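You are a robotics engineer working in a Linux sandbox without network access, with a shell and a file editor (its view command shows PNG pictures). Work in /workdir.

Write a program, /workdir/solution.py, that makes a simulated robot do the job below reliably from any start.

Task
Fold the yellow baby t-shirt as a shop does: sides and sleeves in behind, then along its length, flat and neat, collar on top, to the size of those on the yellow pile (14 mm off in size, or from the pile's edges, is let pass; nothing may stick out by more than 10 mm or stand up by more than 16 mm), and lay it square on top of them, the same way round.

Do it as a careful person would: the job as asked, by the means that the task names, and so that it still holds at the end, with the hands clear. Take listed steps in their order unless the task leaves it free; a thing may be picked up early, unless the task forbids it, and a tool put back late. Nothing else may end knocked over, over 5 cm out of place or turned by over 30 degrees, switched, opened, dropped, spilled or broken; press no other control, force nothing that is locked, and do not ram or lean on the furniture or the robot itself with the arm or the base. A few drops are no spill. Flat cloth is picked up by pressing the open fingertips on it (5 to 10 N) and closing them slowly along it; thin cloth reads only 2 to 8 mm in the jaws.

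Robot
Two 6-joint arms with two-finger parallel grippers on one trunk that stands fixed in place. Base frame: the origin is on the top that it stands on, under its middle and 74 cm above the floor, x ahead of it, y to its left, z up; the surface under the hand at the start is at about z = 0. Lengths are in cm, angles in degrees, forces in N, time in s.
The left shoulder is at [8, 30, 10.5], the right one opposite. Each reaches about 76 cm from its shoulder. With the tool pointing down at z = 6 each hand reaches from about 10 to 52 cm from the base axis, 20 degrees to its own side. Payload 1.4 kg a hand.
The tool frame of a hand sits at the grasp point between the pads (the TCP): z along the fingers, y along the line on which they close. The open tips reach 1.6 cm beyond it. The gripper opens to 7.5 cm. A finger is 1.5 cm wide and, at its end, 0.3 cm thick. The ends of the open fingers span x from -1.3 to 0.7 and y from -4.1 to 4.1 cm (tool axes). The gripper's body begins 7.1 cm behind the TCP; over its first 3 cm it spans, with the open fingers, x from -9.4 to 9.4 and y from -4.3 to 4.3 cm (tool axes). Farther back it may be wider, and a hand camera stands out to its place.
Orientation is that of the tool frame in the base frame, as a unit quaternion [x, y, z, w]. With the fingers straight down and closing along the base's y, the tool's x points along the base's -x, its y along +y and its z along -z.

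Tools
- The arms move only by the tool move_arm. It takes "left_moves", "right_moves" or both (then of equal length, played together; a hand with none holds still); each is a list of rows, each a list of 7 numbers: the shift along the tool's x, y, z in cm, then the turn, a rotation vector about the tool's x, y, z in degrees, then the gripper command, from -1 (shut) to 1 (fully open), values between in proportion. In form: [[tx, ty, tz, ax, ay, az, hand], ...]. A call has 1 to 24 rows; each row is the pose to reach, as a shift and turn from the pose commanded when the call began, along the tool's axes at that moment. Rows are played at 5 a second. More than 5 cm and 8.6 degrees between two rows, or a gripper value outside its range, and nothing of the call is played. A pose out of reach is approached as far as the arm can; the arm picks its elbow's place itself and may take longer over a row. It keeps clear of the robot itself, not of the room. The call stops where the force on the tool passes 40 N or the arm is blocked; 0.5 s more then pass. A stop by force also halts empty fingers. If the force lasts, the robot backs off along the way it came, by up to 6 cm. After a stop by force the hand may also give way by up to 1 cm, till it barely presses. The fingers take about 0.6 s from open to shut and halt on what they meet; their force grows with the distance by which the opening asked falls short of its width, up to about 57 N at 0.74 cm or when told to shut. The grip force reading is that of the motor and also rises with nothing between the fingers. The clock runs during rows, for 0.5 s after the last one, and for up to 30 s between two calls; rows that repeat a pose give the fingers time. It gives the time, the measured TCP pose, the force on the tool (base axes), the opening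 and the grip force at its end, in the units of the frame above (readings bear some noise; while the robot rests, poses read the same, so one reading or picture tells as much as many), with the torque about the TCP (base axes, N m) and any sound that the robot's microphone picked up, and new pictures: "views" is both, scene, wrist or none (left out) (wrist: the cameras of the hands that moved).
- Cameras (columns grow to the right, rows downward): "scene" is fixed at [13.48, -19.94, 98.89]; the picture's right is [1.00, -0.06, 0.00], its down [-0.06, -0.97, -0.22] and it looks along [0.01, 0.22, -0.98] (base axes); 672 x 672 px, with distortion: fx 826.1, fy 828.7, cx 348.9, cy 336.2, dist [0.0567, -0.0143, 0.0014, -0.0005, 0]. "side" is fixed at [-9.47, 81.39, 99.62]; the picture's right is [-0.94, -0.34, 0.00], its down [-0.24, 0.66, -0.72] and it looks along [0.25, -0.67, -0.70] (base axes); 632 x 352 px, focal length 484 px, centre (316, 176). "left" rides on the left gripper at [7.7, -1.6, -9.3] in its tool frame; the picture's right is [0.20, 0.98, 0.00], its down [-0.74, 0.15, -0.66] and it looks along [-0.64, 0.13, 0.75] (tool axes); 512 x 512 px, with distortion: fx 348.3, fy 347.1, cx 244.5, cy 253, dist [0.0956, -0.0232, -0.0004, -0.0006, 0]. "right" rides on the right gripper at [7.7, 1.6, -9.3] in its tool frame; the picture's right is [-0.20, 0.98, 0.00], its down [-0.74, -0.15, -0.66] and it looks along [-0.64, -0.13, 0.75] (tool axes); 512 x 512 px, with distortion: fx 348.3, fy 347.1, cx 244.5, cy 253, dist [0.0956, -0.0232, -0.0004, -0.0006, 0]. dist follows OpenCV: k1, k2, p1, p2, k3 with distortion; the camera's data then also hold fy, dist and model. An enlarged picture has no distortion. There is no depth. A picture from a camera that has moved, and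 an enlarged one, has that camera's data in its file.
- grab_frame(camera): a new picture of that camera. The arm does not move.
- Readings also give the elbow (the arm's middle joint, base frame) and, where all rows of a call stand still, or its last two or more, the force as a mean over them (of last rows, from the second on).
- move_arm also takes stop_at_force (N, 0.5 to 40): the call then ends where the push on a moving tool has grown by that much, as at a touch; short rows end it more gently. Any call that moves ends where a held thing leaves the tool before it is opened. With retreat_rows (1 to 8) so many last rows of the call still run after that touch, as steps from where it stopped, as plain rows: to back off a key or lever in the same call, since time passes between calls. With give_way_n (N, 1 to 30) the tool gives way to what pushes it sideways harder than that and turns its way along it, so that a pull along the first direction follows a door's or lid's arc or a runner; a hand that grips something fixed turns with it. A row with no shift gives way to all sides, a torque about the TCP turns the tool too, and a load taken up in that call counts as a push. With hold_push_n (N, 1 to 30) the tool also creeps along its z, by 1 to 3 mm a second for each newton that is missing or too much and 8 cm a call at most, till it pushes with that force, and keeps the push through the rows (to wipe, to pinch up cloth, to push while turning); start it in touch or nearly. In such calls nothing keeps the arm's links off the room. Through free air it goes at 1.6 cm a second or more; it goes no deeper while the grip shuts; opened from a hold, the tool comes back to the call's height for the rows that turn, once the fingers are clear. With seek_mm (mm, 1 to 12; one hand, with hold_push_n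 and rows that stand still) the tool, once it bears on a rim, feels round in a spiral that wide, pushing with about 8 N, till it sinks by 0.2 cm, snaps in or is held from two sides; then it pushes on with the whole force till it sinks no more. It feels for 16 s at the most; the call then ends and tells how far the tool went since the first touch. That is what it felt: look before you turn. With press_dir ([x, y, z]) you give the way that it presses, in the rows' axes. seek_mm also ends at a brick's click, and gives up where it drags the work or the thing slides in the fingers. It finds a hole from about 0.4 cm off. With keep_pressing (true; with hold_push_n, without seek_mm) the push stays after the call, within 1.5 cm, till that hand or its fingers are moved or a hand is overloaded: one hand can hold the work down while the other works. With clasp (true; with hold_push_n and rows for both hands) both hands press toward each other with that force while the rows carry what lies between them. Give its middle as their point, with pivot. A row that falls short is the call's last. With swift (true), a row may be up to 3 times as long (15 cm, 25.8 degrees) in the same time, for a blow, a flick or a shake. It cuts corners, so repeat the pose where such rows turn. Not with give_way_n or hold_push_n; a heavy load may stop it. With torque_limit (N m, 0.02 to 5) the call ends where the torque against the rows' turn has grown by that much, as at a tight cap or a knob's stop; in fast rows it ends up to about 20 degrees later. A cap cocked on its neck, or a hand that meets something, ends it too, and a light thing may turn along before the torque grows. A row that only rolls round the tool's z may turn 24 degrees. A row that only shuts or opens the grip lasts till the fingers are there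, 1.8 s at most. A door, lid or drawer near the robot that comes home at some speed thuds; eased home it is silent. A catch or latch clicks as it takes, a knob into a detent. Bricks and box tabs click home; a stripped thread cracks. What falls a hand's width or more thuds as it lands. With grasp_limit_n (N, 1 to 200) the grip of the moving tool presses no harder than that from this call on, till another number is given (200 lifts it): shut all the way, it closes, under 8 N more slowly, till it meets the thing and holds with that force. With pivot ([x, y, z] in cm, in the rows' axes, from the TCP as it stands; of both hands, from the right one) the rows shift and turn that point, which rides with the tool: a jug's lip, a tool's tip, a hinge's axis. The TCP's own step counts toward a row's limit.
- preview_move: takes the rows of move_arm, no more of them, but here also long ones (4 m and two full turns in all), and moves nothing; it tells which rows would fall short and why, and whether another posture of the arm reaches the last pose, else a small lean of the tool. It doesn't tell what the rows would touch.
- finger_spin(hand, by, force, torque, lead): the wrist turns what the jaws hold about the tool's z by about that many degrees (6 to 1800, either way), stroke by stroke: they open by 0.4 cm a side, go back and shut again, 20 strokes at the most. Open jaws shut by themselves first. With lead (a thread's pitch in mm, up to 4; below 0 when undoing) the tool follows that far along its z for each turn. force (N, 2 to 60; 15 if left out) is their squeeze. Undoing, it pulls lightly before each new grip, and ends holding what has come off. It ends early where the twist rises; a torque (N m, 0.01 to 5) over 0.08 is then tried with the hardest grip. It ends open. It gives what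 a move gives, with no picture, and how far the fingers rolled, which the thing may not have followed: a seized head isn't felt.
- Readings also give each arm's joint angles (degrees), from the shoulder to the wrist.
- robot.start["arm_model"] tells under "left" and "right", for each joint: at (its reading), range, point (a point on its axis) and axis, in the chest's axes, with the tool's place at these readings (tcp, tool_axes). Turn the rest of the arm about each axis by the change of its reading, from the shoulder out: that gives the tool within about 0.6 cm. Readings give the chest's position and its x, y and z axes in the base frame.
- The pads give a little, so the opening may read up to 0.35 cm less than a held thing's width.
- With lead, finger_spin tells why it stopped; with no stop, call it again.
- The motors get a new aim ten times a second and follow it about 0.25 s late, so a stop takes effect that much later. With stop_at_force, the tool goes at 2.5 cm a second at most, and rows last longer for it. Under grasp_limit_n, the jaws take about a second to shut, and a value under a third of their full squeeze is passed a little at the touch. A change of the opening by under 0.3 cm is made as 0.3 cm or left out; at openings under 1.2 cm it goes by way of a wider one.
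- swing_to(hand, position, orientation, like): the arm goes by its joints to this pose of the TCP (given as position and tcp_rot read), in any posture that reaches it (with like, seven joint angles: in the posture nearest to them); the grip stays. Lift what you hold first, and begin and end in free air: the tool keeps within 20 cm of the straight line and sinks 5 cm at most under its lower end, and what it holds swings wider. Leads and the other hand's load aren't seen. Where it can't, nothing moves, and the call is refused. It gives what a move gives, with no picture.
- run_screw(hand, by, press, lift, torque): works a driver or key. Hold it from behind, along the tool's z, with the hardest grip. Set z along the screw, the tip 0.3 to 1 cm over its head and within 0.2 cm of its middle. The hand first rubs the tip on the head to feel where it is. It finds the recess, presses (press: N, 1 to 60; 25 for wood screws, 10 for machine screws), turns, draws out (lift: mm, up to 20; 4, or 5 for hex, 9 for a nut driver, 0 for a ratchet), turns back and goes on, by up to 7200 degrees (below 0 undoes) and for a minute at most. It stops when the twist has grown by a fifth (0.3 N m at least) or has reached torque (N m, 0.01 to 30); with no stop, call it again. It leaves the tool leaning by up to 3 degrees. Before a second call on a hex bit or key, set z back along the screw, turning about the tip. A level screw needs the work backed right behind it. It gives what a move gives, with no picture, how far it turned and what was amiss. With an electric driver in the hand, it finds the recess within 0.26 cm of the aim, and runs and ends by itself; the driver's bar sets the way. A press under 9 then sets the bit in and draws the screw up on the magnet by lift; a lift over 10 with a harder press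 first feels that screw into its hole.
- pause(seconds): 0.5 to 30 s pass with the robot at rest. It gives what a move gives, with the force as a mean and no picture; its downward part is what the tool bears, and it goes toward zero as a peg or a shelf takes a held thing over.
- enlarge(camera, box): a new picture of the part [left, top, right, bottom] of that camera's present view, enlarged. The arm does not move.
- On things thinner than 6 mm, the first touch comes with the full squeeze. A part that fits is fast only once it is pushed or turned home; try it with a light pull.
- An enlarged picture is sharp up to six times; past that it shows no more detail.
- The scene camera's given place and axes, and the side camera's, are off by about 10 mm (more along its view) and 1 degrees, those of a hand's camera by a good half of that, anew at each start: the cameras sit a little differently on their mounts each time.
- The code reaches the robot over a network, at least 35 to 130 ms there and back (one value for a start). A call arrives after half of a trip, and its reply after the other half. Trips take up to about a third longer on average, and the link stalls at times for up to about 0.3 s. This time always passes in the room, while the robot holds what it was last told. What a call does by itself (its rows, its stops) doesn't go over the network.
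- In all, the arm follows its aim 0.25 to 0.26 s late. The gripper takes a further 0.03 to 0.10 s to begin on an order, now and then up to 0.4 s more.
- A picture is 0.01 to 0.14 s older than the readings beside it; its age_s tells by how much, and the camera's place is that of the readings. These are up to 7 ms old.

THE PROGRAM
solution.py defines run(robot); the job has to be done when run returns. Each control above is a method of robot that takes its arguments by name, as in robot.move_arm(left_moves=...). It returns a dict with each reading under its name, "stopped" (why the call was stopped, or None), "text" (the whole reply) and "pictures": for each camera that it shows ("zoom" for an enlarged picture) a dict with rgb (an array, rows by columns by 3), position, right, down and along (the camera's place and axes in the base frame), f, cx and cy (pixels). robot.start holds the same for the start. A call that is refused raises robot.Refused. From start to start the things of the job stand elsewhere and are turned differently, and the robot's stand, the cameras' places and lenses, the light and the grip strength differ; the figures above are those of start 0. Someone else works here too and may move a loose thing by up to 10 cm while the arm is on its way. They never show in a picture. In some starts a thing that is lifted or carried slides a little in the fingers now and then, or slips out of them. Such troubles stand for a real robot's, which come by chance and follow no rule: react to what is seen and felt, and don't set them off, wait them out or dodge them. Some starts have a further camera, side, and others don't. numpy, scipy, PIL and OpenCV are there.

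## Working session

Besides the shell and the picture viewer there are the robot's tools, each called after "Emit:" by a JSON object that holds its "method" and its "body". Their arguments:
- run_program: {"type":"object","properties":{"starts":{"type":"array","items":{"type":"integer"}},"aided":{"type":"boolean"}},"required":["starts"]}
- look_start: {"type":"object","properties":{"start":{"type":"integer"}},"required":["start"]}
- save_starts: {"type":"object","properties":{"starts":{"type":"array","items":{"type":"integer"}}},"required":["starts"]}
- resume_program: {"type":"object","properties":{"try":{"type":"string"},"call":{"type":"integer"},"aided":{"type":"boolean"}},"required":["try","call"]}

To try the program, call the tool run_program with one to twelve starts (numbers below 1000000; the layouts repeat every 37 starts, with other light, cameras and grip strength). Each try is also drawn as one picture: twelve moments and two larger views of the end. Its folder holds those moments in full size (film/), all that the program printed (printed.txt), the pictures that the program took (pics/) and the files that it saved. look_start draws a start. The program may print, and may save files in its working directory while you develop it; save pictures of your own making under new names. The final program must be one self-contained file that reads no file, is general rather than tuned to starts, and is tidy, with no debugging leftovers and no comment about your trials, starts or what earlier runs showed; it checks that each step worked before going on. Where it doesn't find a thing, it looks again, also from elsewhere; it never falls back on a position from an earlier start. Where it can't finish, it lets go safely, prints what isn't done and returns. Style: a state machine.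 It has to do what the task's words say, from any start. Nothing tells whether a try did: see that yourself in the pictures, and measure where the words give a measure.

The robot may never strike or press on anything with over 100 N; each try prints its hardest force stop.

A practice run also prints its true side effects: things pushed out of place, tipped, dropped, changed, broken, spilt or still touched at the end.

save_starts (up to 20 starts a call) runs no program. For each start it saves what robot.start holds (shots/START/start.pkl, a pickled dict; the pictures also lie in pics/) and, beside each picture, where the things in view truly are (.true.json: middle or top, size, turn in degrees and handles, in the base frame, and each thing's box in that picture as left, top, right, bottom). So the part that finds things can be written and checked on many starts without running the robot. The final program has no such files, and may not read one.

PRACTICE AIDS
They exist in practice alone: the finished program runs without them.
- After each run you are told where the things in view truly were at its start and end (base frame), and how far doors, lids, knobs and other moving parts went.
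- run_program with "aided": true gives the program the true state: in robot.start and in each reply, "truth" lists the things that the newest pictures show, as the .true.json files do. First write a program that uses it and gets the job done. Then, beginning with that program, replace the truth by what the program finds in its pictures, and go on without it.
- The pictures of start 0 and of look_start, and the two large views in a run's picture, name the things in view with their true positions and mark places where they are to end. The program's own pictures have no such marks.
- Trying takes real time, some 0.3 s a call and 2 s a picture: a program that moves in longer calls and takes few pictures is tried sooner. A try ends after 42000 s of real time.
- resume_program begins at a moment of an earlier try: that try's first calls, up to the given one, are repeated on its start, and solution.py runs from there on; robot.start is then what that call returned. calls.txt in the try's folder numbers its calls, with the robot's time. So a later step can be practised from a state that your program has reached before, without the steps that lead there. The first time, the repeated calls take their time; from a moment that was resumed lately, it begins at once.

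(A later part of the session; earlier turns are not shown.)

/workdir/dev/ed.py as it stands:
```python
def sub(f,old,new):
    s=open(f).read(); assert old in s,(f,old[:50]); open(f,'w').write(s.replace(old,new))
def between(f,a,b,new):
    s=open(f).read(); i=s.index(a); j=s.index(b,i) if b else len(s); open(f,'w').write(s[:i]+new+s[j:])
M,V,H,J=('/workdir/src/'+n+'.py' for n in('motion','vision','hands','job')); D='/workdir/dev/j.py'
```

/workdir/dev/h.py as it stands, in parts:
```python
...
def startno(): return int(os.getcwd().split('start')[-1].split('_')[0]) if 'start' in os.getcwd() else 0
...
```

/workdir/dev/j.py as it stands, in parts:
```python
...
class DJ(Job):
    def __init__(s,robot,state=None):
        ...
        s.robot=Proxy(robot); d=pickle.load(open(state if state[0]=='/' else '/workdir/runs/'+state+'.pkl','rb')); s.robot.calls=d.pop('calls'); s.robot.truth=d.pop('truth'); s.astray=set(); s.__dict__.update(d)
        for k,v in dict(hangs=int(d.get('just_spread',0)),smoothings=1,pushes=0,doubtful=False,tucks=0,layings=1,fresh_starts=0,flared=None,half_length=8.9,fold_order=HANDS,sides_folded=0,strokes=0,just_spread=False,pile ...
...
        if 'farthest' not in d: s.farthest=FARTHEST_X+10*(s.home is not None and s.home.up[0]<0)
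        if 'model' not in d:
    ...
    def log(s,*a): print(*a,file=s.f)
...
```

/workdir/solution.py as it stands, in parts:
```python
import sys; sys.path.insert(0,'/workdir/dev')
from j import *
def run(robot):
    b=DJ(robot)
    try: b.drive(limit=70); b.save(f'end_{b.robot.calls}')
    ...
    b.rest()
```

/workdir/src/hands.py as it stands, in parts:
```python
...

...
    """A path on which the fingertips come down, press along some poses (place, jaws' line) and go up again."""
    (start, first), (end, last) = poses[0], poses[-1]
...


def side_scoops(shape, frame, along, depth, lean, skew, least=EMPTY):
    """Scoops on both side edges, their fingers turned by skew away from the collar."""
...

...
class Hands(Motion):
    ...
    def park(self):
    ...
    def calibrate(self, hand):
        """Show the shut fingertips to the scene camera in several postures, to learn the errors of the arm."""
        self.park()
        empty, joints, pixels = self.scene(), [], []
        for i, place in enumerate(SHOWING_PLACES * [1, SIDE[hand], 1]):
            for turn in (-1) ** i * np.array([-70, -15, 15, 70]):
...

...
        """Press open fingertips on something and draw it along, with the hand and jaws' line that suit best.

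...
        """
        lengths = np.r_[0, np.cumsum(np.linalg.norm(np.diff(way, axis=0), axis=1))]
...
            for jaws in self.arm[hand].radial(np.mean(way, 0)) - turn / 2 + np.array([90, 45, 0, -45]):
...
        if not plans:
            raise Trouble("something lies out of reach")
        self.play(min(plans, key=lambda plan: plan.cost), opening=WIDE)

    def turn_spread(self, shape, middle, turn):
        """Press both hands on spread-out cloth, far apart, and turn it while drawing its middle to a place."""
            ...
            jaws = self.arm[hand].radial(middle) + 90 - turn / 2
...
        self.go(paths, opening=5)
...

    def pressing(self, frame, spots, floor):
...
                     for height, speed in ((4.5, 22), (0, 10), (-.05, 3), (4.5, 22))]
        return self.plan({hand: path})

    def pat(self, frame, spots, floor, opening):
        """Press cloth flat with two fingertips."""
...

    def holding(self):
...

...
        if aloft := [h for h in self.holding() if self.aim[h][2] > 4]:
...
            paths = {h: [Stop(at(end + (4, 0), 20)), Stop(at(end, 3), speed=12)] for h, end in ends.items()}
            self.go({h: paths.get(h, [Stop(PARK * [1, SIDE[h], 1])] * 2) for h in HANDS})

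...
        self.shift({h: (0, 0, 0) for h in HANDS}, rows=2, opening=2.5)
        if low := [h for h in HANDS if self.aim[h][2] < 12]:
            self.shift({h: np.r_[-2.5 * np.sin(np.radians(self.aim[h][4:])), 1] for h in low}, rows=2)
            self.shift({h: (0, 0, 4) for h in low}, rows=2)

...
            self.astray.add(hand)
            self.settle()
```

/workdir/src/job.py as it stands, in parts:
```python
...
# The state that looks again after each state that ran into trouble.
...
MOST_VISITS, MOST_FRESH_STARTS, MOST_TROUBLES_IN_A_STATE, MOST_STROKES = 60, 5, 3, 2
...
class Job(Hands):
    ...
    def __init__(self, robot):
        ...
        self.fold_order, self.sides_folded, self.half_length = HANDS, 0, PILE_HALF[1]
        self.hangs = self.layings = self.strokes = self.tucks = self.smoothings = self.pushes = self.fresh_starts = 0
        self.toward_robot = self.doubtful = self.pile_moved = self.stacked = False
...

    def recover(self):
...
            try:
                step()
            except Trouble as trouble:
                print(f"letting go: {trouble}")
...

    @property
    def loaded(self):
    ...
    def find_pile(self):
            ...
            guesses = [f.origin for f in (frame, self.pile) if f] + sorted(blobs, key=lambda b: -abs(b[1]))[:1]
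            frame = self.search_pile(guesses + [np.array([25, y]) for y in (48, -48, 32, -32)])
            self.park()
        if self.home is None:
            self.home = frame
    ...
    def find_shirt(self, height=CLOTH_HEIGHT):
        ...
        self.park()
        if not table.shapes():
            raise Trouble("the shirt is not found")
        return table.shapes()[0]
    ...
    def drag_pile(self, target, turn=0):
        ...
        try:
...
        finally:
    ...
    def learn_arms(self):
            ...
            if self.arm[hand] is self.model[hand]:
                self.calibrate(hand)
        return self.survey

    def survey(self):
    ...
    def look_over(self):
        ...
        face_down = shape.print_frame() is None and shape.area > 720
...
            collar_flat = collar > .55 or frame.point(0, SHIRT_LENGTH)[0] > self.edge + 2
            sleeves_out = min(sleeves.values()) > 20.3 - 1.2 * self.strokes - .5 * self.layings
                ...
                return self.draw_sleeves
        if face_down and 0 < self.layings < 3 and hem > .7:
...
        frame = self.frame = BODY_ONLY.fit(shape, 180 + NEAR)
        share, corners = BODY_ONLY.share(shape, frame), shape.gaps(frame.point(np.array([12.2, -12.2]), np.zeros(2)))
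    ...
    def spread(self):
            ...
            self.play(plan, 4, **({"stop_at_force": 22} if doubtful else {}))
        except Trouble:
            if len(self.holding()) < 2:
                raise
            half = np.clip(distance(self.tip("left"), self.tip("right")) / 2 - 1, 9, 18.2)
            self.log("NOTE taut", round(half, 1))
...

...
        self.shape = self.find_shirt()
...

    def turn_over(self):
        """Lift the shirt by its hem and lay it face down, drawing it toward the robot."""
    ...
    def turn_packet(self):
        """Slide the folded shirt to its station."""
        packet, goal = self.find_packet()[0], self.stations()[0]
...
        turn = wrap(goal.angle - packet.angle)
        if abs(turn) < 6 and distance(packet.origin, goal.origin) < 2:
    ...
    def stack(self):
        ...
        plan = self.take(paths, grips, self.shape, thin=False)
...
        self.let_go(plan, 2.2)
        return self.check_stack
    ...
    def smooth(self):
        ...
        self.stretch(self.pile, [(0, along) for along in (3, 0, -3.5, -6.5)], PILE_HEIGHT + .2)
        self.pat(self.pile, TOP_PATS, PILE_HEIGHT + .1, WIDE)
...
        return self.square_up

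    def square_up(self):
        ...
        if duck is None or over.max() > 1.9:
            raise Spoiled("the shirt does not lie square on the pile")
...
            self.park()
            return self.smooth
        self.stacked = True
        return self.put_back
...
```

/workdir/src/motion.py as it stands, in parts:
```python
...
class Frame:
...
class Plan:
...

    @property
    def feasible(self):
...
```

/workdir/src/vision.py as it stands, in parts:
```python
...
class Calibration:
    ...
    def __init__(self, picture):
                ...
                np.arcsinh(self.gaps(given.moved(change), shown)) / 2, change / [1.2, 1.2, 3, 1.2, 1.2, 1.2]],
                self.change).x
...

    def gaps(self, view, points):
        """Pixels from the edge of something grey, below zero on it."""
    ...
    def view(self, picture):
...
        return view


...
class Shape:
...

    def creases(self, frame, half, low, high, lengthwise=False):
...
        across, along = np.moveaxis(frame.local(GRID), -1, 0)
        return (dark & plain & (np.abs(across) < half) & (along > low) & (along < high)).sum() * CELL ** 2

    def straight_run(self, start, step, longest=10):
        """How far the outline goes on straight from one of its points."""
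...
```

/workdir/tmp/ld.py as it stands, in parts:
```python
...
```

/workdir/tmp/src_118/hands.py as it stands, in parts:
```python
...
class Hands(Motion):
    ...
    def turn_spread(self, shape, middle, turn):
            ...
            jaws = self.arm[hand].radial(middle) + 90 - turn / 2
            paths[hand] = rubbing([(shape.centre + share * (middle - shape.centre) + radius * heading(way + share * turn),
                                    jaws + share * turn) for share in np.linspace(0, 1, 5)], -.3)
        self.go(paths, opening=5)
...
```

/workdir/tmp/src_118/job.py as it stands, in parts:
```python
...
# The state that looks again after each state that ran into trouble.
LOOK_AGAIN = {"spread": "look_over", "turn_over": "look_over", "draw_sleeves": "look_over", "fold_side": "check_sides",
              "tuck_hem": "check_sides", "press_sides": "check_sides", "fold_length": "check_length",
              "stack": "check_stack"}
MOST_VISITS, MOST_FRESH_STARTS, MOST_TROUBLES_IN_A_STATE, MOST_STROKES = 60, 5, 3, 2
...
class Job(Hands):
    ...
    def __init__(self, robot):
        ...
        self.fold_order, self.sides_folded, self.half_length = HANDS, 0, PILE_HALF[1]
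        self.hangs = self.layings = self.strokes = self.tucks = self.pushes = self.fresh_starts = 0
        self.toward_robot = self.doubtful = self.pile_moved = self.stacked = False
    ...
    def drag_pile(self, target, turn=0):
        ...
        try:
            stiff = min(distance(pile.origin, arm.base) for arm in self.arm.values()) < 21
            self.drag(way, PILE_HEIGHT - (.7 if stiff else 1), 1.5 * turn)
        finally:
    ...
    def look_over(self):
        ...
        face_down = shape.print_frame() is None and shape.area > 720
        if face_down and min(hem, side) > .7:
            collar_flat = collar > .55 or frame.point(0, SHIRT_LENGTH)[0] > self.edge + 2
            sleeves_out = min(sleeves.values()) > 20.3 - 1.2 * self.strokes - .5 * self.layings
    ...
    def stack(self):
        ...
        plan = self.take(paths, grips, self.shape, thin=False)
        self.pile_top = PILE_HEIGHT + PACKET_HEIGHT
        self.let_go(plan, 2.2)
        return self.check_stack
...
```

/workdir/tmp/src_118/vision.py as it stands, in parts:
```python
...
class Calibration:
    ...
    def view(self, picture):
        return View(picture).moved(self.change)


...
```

View /workdir/tmp/a.jpg

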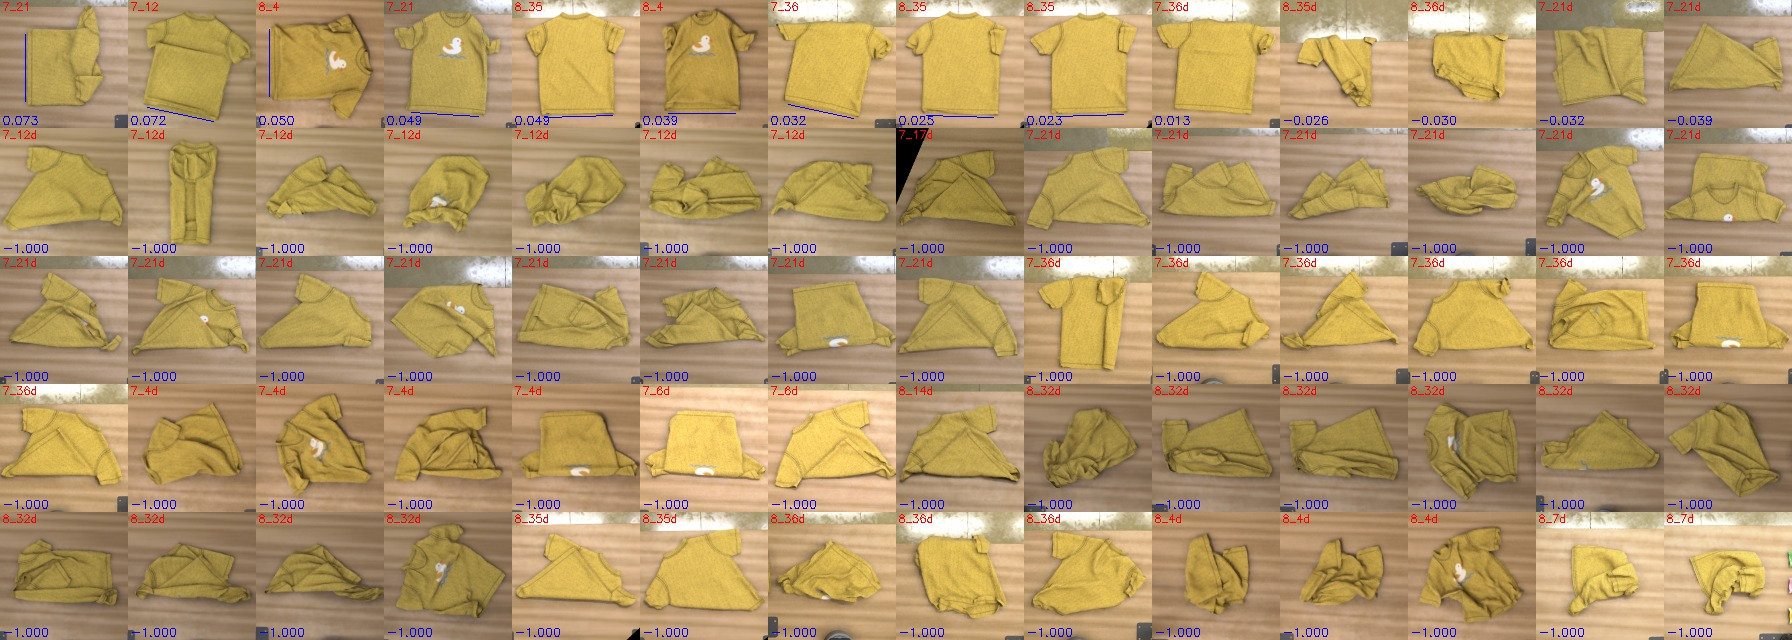

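```bash
cd /workdir && cat > tmp/x2.py <<'E'
import sys; sys.path.insert(0,'/workdir/dev')
from ed import *
import shutil
shutil.copy('/workdir/tmp/src_118/vision.py',V); shutil.copy('/workdir/tmp/src_118/motion.py',M)
sub(V,'''    def straight_run(self''','''    def creases(self, frame, half, low, high, lengthwise=False):
        """The area of the dark lines on unprinted cloth within a box in a frame; all, or only those along x."""
        red, green, blue = np.log(self.map.rgb + np.float32(4)).transpose(2, 0, 1)
        kernel = np.ones((1, 7), np.uint8) if lengthwise else disc(.7)
        dark = cv2.morphologyEx(cv2.GaussianBlur((red + green) / 2, (0, 0), .8), cv2.MORPH_BLACKHAT, kernel) > .08
        plain = shrunk(self.mask & (green - blue > .6 * np.median((green - blue)[self.mask])), .8)
        across, along = np.moveaxis(frame.local(GRID), -1, 0)
        return (dark & plain & (np.abs(across) < half) & (along > low) & (along < high)).sum() * CELL ** 2

    def straight_run(self''')
sub(V,'''                self.change).x

''','''                self.change).x
        view, (rows, columns) = given.moved(self.change), grey.shape
        pixels = np.stack(np.meshgrid(np.arange(columns), np.arange(rows)), -1).reshape(-1, 2).astype(float)
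        self.beyond = view.ground(view.rays(pixels), 0)[:, 0].reshape(grey.shape) > 38

''')
sub(V,'''        return View(picture).moved(self.change)
''','''        """Far ahead, grey is the floor or a wall, and hides nothing."""
        view = View(picture).moved(self.change)
        view.labels[self.beyond & (view.labels == GREY)] = OTHER_THING
        return view
''')
# pressing depth that grows with the reach
between(H,'def rubbing','def side_scoops','''def rubbing(poses):
    """A path on which the fingertips come down, press along some poses (place, jaws' line) and go up again."""
    (start, first), (end, last) = poses[0], poses[-1]
    return [Stop(start + (0, 0, 8), first), Stop(start + (0, 0, 4), first, TOUCH, speed=14),
            *(Stop(point, jaws, TOUCH, speed=8) for point, jaws in poses), Stop(end + (0, 0, 8), last, HOLD)]


''')
between(H,'    def drag(self','    def turn_spread','''    def drag(self, way, height, turn=0, deeper=0):
        """Press open fingertips on something and draw it along, with the hand and jaws' line that suit best.

        An arm gives more the farther it reaches, so it may be sent that much deeper there.
        """
        lengths = np.r_[0, np.cumsum(np.linalg.norm(np.diff(way, axis=0), axis=1))]
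        plans, shares = [], lengths / max(lengths[-1], 1e-6)
        for hand in (h for h in HANDS if distance(self.arm[h].base, way[0]) < 55):
            tips = [at(point, height - np.interp(distance(point, self.arm[hand].base), (20, 42), (0, deeper))) for point in way]
            for jaws in self.arm[hand].radial(np.mean(way, 0)) - turn / 2 + np.array([90, 45, 0, -45]):
                plans.append(self.plan({hand: rubbing(list(zip(tips, jaws + turn * shares)))}))
        if not plans:
            raise Trouble("something lies out of reach")
        self.play(min(plans, key=lambda plan: plan.cost), opening=WIDE)

''')
sub(H,'''            paths[hand] = rubbing([(shape.centre + share * (middle - shape.centre) + radius * heading(way + share * turn),
                                    jaws + share * turn) for share in np.linspace(0, 1, 5)], -.3)''','''            paths[hand] = rubbing([(at(shape.centre + share * (middle - shape.centre) + radius * heading(way + share * turn), -.3),
                                    jaws + share * turn) for share in np.linspace(0, 1, 5)])''')
sub(J,'''            stiff = min(distance(pile.origin, arm.base) for arm in self.arm.values()) < 21
            self.drag(way, PILE_HEIGHT - (.7 if stiff else 1), 1.5 * turn)''','''            self.drag(way, PILE_HEIGHT - .8, 1.5 * turn, 1)''')
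# pats keep off the pole
between(H,'    def pressing(self','    def pat(self','''    def pressing(self, frame, spots, floor):
        """A plan for one hand that comes down at each of some places in a frame, or as near as the pole lets it."""
        points = frame.point(*np.transpose(spots))
        points[:, 0] = np.maximum(points[:, 0], 12)
        hand = min(HANDS, key=lambda h: abs(distance(self.arm[h].base, points.mean(0)) - 30))
        path = [Stop(at(points[0], floor + 8), frame.angle + 90)]
        for point in points:
            path += [Stop(at(point, floor + height), frame.angle + 90, TOUCH, speed=speed)
                     for height, speed in ((4.5, 22), (0, 10), (-.05, 3), (4.5, 22))]
        return self.plan({hand: path})

''')
between(H,'    def holding(self)',None,'''    def holding(self):
        """The hands that are shut; taut cloth can read as thin as none."""
        return [h for h in HANDS if self.grip[h] < .5]

    def lower(self, place):
        """Bring any cloth that hangs from the fingers down to the table, with the hands no farther apart."""
        if aloft := [h for h in self.holding() if self.aim[h][2] > 4]:
            half = np.clip(distance(self.tip("left"), self.tip("right")) / 2 - .5, 5, 10) * (len(aloft) - 1)
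            ends = {h: np.clip(place, (20, -6), (32, 6)) + (0, half * SIDE[h]) for h in aloft}
            paths = {h: [Stop(at(end + (4, 0), 20)), Stop(at(end, 3), speed=12)] for h, end in ends.items()}
            self.go({h: paths.get(h, [Stop(PARK * [1, SIDE[h], 1])] * 2) for h in HANDS})

    def release(self):
        """Open the fingers and lift them off whatever they touch."""
        self.shift({h: (0, 0, 0) for h in HANDS}, rows=2, opening=2.5)
        if low := [h for h in HANDS if self.aim[h][2] < 12]:
            self.shift({h: np.r_[-2.5 * np.sin(np.radians(self.aim[h][4:])), 1] for h in low}, rows=2)
            self.shift({h: (0, 0, 4) for h in low}, rows=2)

    def part_arms(self):
        """Let the robot itself find a way for each arm to its side, the higher one first."""
        for hand in sorted(HANDS, key=lambda h: -self.aim[h][2]):
            place = PARK * [1, SIDE[hand], 1] + (8, -6 * SIDE[hand], 8)
            self.aim[hand] = np.r_[place, self.arm[hand].radial(place), 0, 0]
            self.astray.add(hand)
            self.settle()
''')
between(J,'    def recover(self)','    @property','''    def recover(self):
        """Set down what is held, let go and get the arms clear, each as far as it can be done."""
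        for step in (lambda: self.lower(self.shape.centre if self.shape else (27, 0)), self.release, self.park):
            try:
                step()
            except Trouble as trouble:
                print(f"letting go: {trouble}")
                if step == self.park:
                    self.part_arms()

''')
sub(J,'''            frame = self.search_pile(guesses + [np.array([25, y]) for y in (48, -48, 32, -32)])
''','''            frame = self.search_pile(guesses + [np.array([25, y]) for y in (48, -48, 32, -32)])
            self.park()
''')
sub(J,'''        if not table.shapes():
            raise Trouble("the shirt is not found")''','''        self.park()
        if not table.shapes():
            raise Trouble("the shirt is not found")''')
# creased body: lay it again, from a place that the hands can reach well
sub(J,'''        if face_down and min(hem, side) > .7:
''','''        creased = shape.creases(frame, 10.5, 3.5, 17) > 10 + 10 * self.layings
        if face_down: self.log("NOTE cr", round(shape.creases(frame, 10.5, 3.5, 17)))
        if face_down and min(hem, side) > .7 and not (creased and 0 < self.layings < 3):
''')
sub(J,'''        if face_down and 0 < self.layings < 3 and hem > .7:
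            return self.turn_over
''','''        if face_down and 0 < self.layings < 3 and hem > .7:
            return self.draw_out
''')
sub(J,'''    def turn_over(self):''','''    def draw_out(self):
        """Slide the shirt away from the robot until the hands have room at its hem."""
        way = np.array([np.clip(16 - self.frame.origin[0], 0, 5), 0])
        self.turn_spread(self.shape, self.shape.centre + way, 0)
        self.shape = self.find_shirt()
        self.frame = BODY_ONLY.fit(self.shape, NEAR)
        return self.turn_over if BODY_ONLY.share(self.shape, self.frame, ("hem",)) > .6 else self.spread

    def turn_over(self):''')
sub(J,'''LOOK_AGAIN = {"spread": "look_over", "turn_over": "look_over", "draw_sleeves": "look_over", "fold_side": "check_sides",
              "tuck_hem": "check_sides", "press_sides": "check_sides", "fold_length": "check_length",
              "stack": "check_stack"}''','''LOOK_AGAIN = {"spread": "look_over", "draw_out": "look_over", "turn_over": "look_over", "draw_sleeves": "look_over",
              "fold_side": "check_sides", "tuck_hem": "check_sides", "press_sides": "check_sides",
              "fold_length": "check_length", "stack": "check_stack"}''')
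sub(J,'''        packet, goal = self.find_packet()[0], self.stations()[0]
''','''        packet, goal = self.find_packet()[0], self.stations()[0]
        self.log("NOTE cr", round(self.shape.creases(packet, 5.5, -7.3, 3)))
        if self.shape.creases(packet, 5.5, -7.3, 3) > 11:
            raise Spoiled("the folded shirt is rumpled")
''')
sub(J,'''        self.pat(self.pile, TOP_PATS, PILE_HEIGHT + .1, WIDE)
        return self.square_up
''','''        self.pat(self.pile, TOP_PATS, PILE_HEIGHT + .1, WIDE)
        self.smoothings += 1
        return self.square_up
''')
sub(J,'''            raise Spoiled("the shirt does not lie square on the pile")
''','''            raise Spoiled("the shirt does not lie square on the pile")
        self.log("NOTE cr", round(shape.creases(frame, 5.5, -6.5, 2.2, True), 1))
        if self.smoothings < 3 and shape.creases(frame, 5.5, -6.5, 2.2, True) > 1.5 * self.smoothings:
            self.park()
            return self.smooth
''')
sub(J,'''        self.pile_top = PILE_HEIGHT + PACKET_HEIGHT
''','''        self.pile_top, self.smoothings = PILE_HEIGHT + PACKET_HEIGHT, 0
''')
sub(J,'self.tucks = self.pushes = self.fresh_starts = 0','self.tucks = self.smoothings = self.pushes = self.fresh_starts = 0')
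sub(D,'pushes=0,doubtful','smoothings=1,pushes=0,doubtful')
sub(D,"        if 'farthest' not in d:","        if not hasattr(s.calibration,'beyond'): s.calibration=Calibration(pickle.load(open(f'/workdir/shots/{startno()}/start.pkl','rb'))['pictures']['scene'])\n        if 'farthest' not in d:")
E
python3 tmp/x2.py && sed -n 30,47p src/vision.py && sed -n 70,85p src/vision.py; ls shots | tr '\n' ' '; cat dev/fake.py | head -40; grep -n "set_down" src/*.py dev/*.py | head
```

```text
class View:
    """A picture with its camera."""

    def __init__(self, picture):
        self.rgb, self.position = picture["rgb"], np.array(picture["position"], float)
        self.axes = np.array([picture["right"], picture["down"], picture["along"]], float)
        self.lens = np.array([[picture["f"], 0, picture["cx"]], [0, picture.get("fy", picture["f"]), picture["cy"]],
                              [0, 0, 1]], float)
        self.dist = np.array(picture.get("dist", np.zeros(5)), float)
        self.labels = colour_labels(self.rgb)

    def moved(self, change, pivot=None):
        """The view with its camera shifted (cm) and turned (degrees) about a point."""
        other, turn = copy.copy(self), Rotation.from_rotvec(change[3:], degrees=True)
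        pivot = self.position if pivot is None else pivot
        other.position, other.axes = pivot + turn.apply(self.position - pivot) + change[:3], turn.apply(self.axes)
        return other

    def pixels(self, points):
        local = (points - self.position) @ self.axes.T
        flat = local[..., :2] / np.maximum(local[..., 2:], 1e-3)
        square = np.minimum((flat ** 2).sum(-1, keepdims=True), 2)
        flat = flat * (1 + self.dist[0] * square + self.dist[1] * square ** 2)
        return flat * np.diag(self.lens)[:2] + self.lens[:2, 2]

    def rays(self, pixels):
        flat = cv2.undistortPoints(np.array(pixels, float).reshape(-1, 1, 2), self.lens, self.dist)[:, 0]
        return np.c_[flat, np.ones(len(flat))]

    def ground(self, rays, height):
        """Where rays meet a level plane."""
        rays = rays @ self.axes
        return self.position[:2] + rays[:, :2] * (height - self.position[2]) / np.minimum(rays[:, 2:], -.05)

0 1 10 11 12 13 14 15 16 17 18 19 2 20 21 22 23 24 25 26 27 28 29 3 30 31 32 33 34 35 36 37 38 39 4 5 6 7 8 9 """dry run on a saved start: the robot does what it is told, the scene picture never changes"""
from j import *
class Fake:
    Refused=ValueError
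    def __init__(s,k): s.start=pickle.load(open(f'/workdir/shots/{k}/start.pkl','rb')); s.r=dict(s.start,stopped=None,text='')
    def grab_frame(s,camera): return dict(pictures=s.start['pictures'])
    def swing_to(s,**k): return s.r
    def move_arm(s,**k):
        s.r=dict(s.r)
        for h in HANDS:
            if h+'_moves' in k:
                m=A(k[h+'_moves']); d=np.diff(np.vstack([np.zeros(7),m]),axis=0); assert np.linalg.norm(d[:,:3],axis=1).max()<5,'long row'
                R=Rotation.from_quat(s.r[h+'_tcp_rot']); s.r[h+'_position']=s.r[h+'_position']+R.apply(m[-1,:3]); s.r[h+'_tcp_rot']=(R*Rotation.from_rotvec(m[-1,3:6],degrees=True)).as_quat(); s.r[h+'_opening']=max(.3,(m[-1,6]+1)*3.75)
        return s.r
```

```bash
cd /workdir && cat > tmp/x3.py <<'E'
import sys; sys.path.insert(0,'/workdir/dev')
from ed import *
sub(J,'''        except Trouble:
            if len(self.holding()) < 2:
                raise
''','''        except Trouble as trouble:
            if "force" not in str(trouble):
                raise
''')
sub(J,'''        for step in (lambda: self.lower(self.shape.centre if self.shape else (27, 0)), self.release, self.park):''','''        for step in (lambda: self.shape and self.lower(self.shape.centre), self.release, self.park):''')
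sub(J,'''                self.calibrate(hand)
''','''                self.calibrate(hand)
        self.shift({h: (0, 0, 0) for h in HANDS}, opening=4)
''')
between(H,'    def holding(self)','    def lower(self','')
sub(H,'''[h for h in self.holding() if self.aim[h][2] > 4]''','''[h for h in HANDS if self.grip[h] < .5 and self.aim[h][2] > 4]''')
sub(H,'''            place = PARK * [1, SIDE[hand], 1] + (8, -6 * SIDE[hand], 8)
            self.aim[hand] = np.r_[place, self.arm[hand].radial(place), 0, 0]
''','''            self.aim[hand] = np.array([34, 34 * SIDE[hand], 22, 0, 25, 0], float)
''')
E
python3 tmp/x3.py; cat > tmp/d18.py <<'E'
from ld import *
import glob
b=load('118_start36/smooth_210'); print(b.pile.origin,b.pile.angle)
for h in HANDS:
    n=np.array([34,34*SIDE[h],22,0,25,0.]); print(b.postures(h,n[:3],tool_rotation(n[3:]).as_matrix())[0])
for o in ((15,0),(14.5,1.5),(14.5,-1.5),(17,0)):
  for a in (171,180,189):
    b=load('118_start36/smooth_210'); b.park(); F=Frame(o,a); p=b.pressing(F,TOP_PATS,6.1); q=b.pressing(F,[(0,x) for x in (3,0,-3.5,-6.5)],6.2); print(o,a,round(p.cost),round(p.clash,1),round(q.cost),round(q.clash,1),end=' | ')
  print()
for k,c in ((2,151),(16,162),(32,136),(9,147),(3,145)):
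    b=load(f'118_start{k}/fetch_pile_{c}'); b.find_pile=lambda:None; g=b.stations()[1]; b.drag_pile(g.origin,wrap(g.angle-b.pile.angle)); p=b.last; h=next(iter(p.nodes)); print(k,h,round(p.cost),p.nodes[h][p.marks][:,:3].round(1).tolist())
for f in sorted(glob.glob('/workdir/runs/118_start*/stack_*.pkl'))+glob.glob('/workdir/runs/117_start29/stack_*.pkl'):
    d=pickle.load(open(f,'rb')); print(f.split('/')[3][4:],round(d['shape'].creases(d['frame'],5.5,-7.3,3),1),end=' ')
print()
print(sorted(round(d['shape'].creases(d['frame'],10.5,3.5,17)) for d in (pickle.load(open(f,'rb')) for f in glob.glob('/workdir/runs/11[78]_start*/draw_sleeves_*.pkl'))))
for n in ('118_start14/turn_over_95','118_start35/turn_over_152','118_start21/turn_over_120'):
    b=load(n); b.turn_spread(b.shape,b.shape.centre+(4,0),0); print(round(b.last.cost),round(b.last.clash,1),b.frame.origin.round(1))
E
cd tmp/dry && export PYTHONPATH=$PYTHONPATH:/workdir/tmp && python3 ../d18.py
```

```text
[16.28770379  0.15318697] -186.40278403591827
[12.09738929]
[12.71174802]
(15, 0) 171 4 -1.6 2 -1.4 | (15, 0) 180 4 -1.4 2 -1.7 | (15, 0) 189 4 -1.7 2 -1.7 | 
(14.5, 1.5) 171 3 -1.5 2 -1.5 | (14.5, 1.5) 180 3 -1.7 2 -1.5 | (14.5, 1.5) 189 4 -1.9 2 -1.5 | 
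(14.5, -1.5) 171 4 -1.7 2 -1.6 | (14.5, -1.5) 180 3 -1.6 2 -1.6 | (14.5, -1.5) 189 3 -1.4 2 -1.5 | 
(17, 0) 171 4 -1.5 2 -2.2 | (17, 0) 180 6 -1.3 2 -1.8 | (17, 0) 189 4 -1.5 2 -1.8 | 
2 right 7 [[22.9, -34.3, 13.2], [22.9, -34.3, 9.2], [22.9, -34.3, 5.2], [39.3, -23.0, 4.6], [38.2, 1.5, 4.2], [38.2, 1.5, 12.2]]
16 right 4 [[23.6, -35.0, 13.2], [23.6, -35.0, 9.2], [23.6, -35.0, 5.2], [39.3, -23.0, 4.6], [38.2, 1.5, 4.2], [38.2, 1.5, 12.2]]
32 right 7 [[25.9, -33.7, 13.2], [25.9, -33.7, 9.2], [25.9, -33.7, 5.2], [39.3, -23.0, 4.6], [38.2, 1.5, 4.2], [38.2, 1.5, 12.2]]
9 left 1 [[15.7, 50.8, 13.1], [15.7, 50.8, 9.1], [15.7, 50.8, 5.1], [24.0, 38.0, 5.2], [24.0, 26.0, 5.2], [18.0, 11.0, 5.1], [16.9, -1.5, 4.6], [16.9, -1.5, 12.6]]
3 left 1 [[34.2, 40.1, 12.7], [34.2, 40.1, 8.7], [34.2, 40.1, 4.7], [34.2, 38.0, 4.8], [24.0, 26.0, 5.2], [18.0, 11.0, 5.1], [16.9, -1.5, 4.6], [16.9, -1.5, 12.6]]
start14 16.8 start21 0.9 start25 0.0 start3 0.0 start32 5.9 start36 4.9 start9 2.3 start29 16.1 
[0, 0, 0, 0, 0, 0, 0, 0, 0, 0, 0, 0, 0, 0, 0, 0, 0, 0, 0, 0, 0, 0, 0, 0, 0, 0, 1, 1, 1, 1, 2, 2, 2, 2, 2, 3, 3, 3, 3, 3, 4, 4, 4, 5, 5, 6, 7, 7, 8, 10, 10, 10, 10, 12, 13, 15, 15, 15, 15, 15, 15, 16, 17, 18, 18, 33, 36, 37]
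35 -1.1 [11.5  0.8]
37 -1.4 [13.4 -0.2]
16 -1.1 [14.3 -3.1]
```

```bash
cd /workdir && ls && cat dev/build.py && wc -l src/*.py && cat src/head.txt && cat tmp/stub.py
```

```text
dev
log.txt
pics
runs
shots
solution.py
src
start0
tmp
"""src/*.py -> one file without the logging"""
import ast,re,sys
out=''
for n in('motion','vision','hands','job'):
    s=open(f'/workdir/src/{n}.py').read()
    s=re.sub(r'^from (motion|vision|hands) import \*\n','\n',s)
    out+=''.join(l for l in s.splitlines(True) if 'self.log(' not in l and not l.rstrip().endswith('# dev'))
head=open('/workdir/src/head.txt').read()
out=head+out; ast.parse(out)
open(sys.argv[1] if len(sys.argv)>1 else '/workdir/solution.py','w').write(out); print(len(out.splitlines()),'lines')
   382 src/hands.py
   631 src/job.py
   478 src/motion.py
   480 src/vision.py
  1971 total
"""Fold the yellow baby t-shirt as a shop does and lay it square on the yellow pile.

The job is a state machine (class Job): learn the arms' errors, spread the shirt by its cuffs, turn it onto its face,
fold the sides in and the hem up, slide the pile next to it, turn it over onto the pile, smooth it, and push the pile
back to its place. Every step is checked in a picture before the next. Lengths are in cm, angles in degrees.
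"""
import sys; sys.path.insert(0,'/workdir/dev')
from j import *
def run(robot):
    b=DJ(robot)
    try: b.drive(limit=64); b.save(f'end_{b.robot.calls}')
    except Exception: b.log(traceback.format_exc()); print('CRASH')
    b.rest()
```

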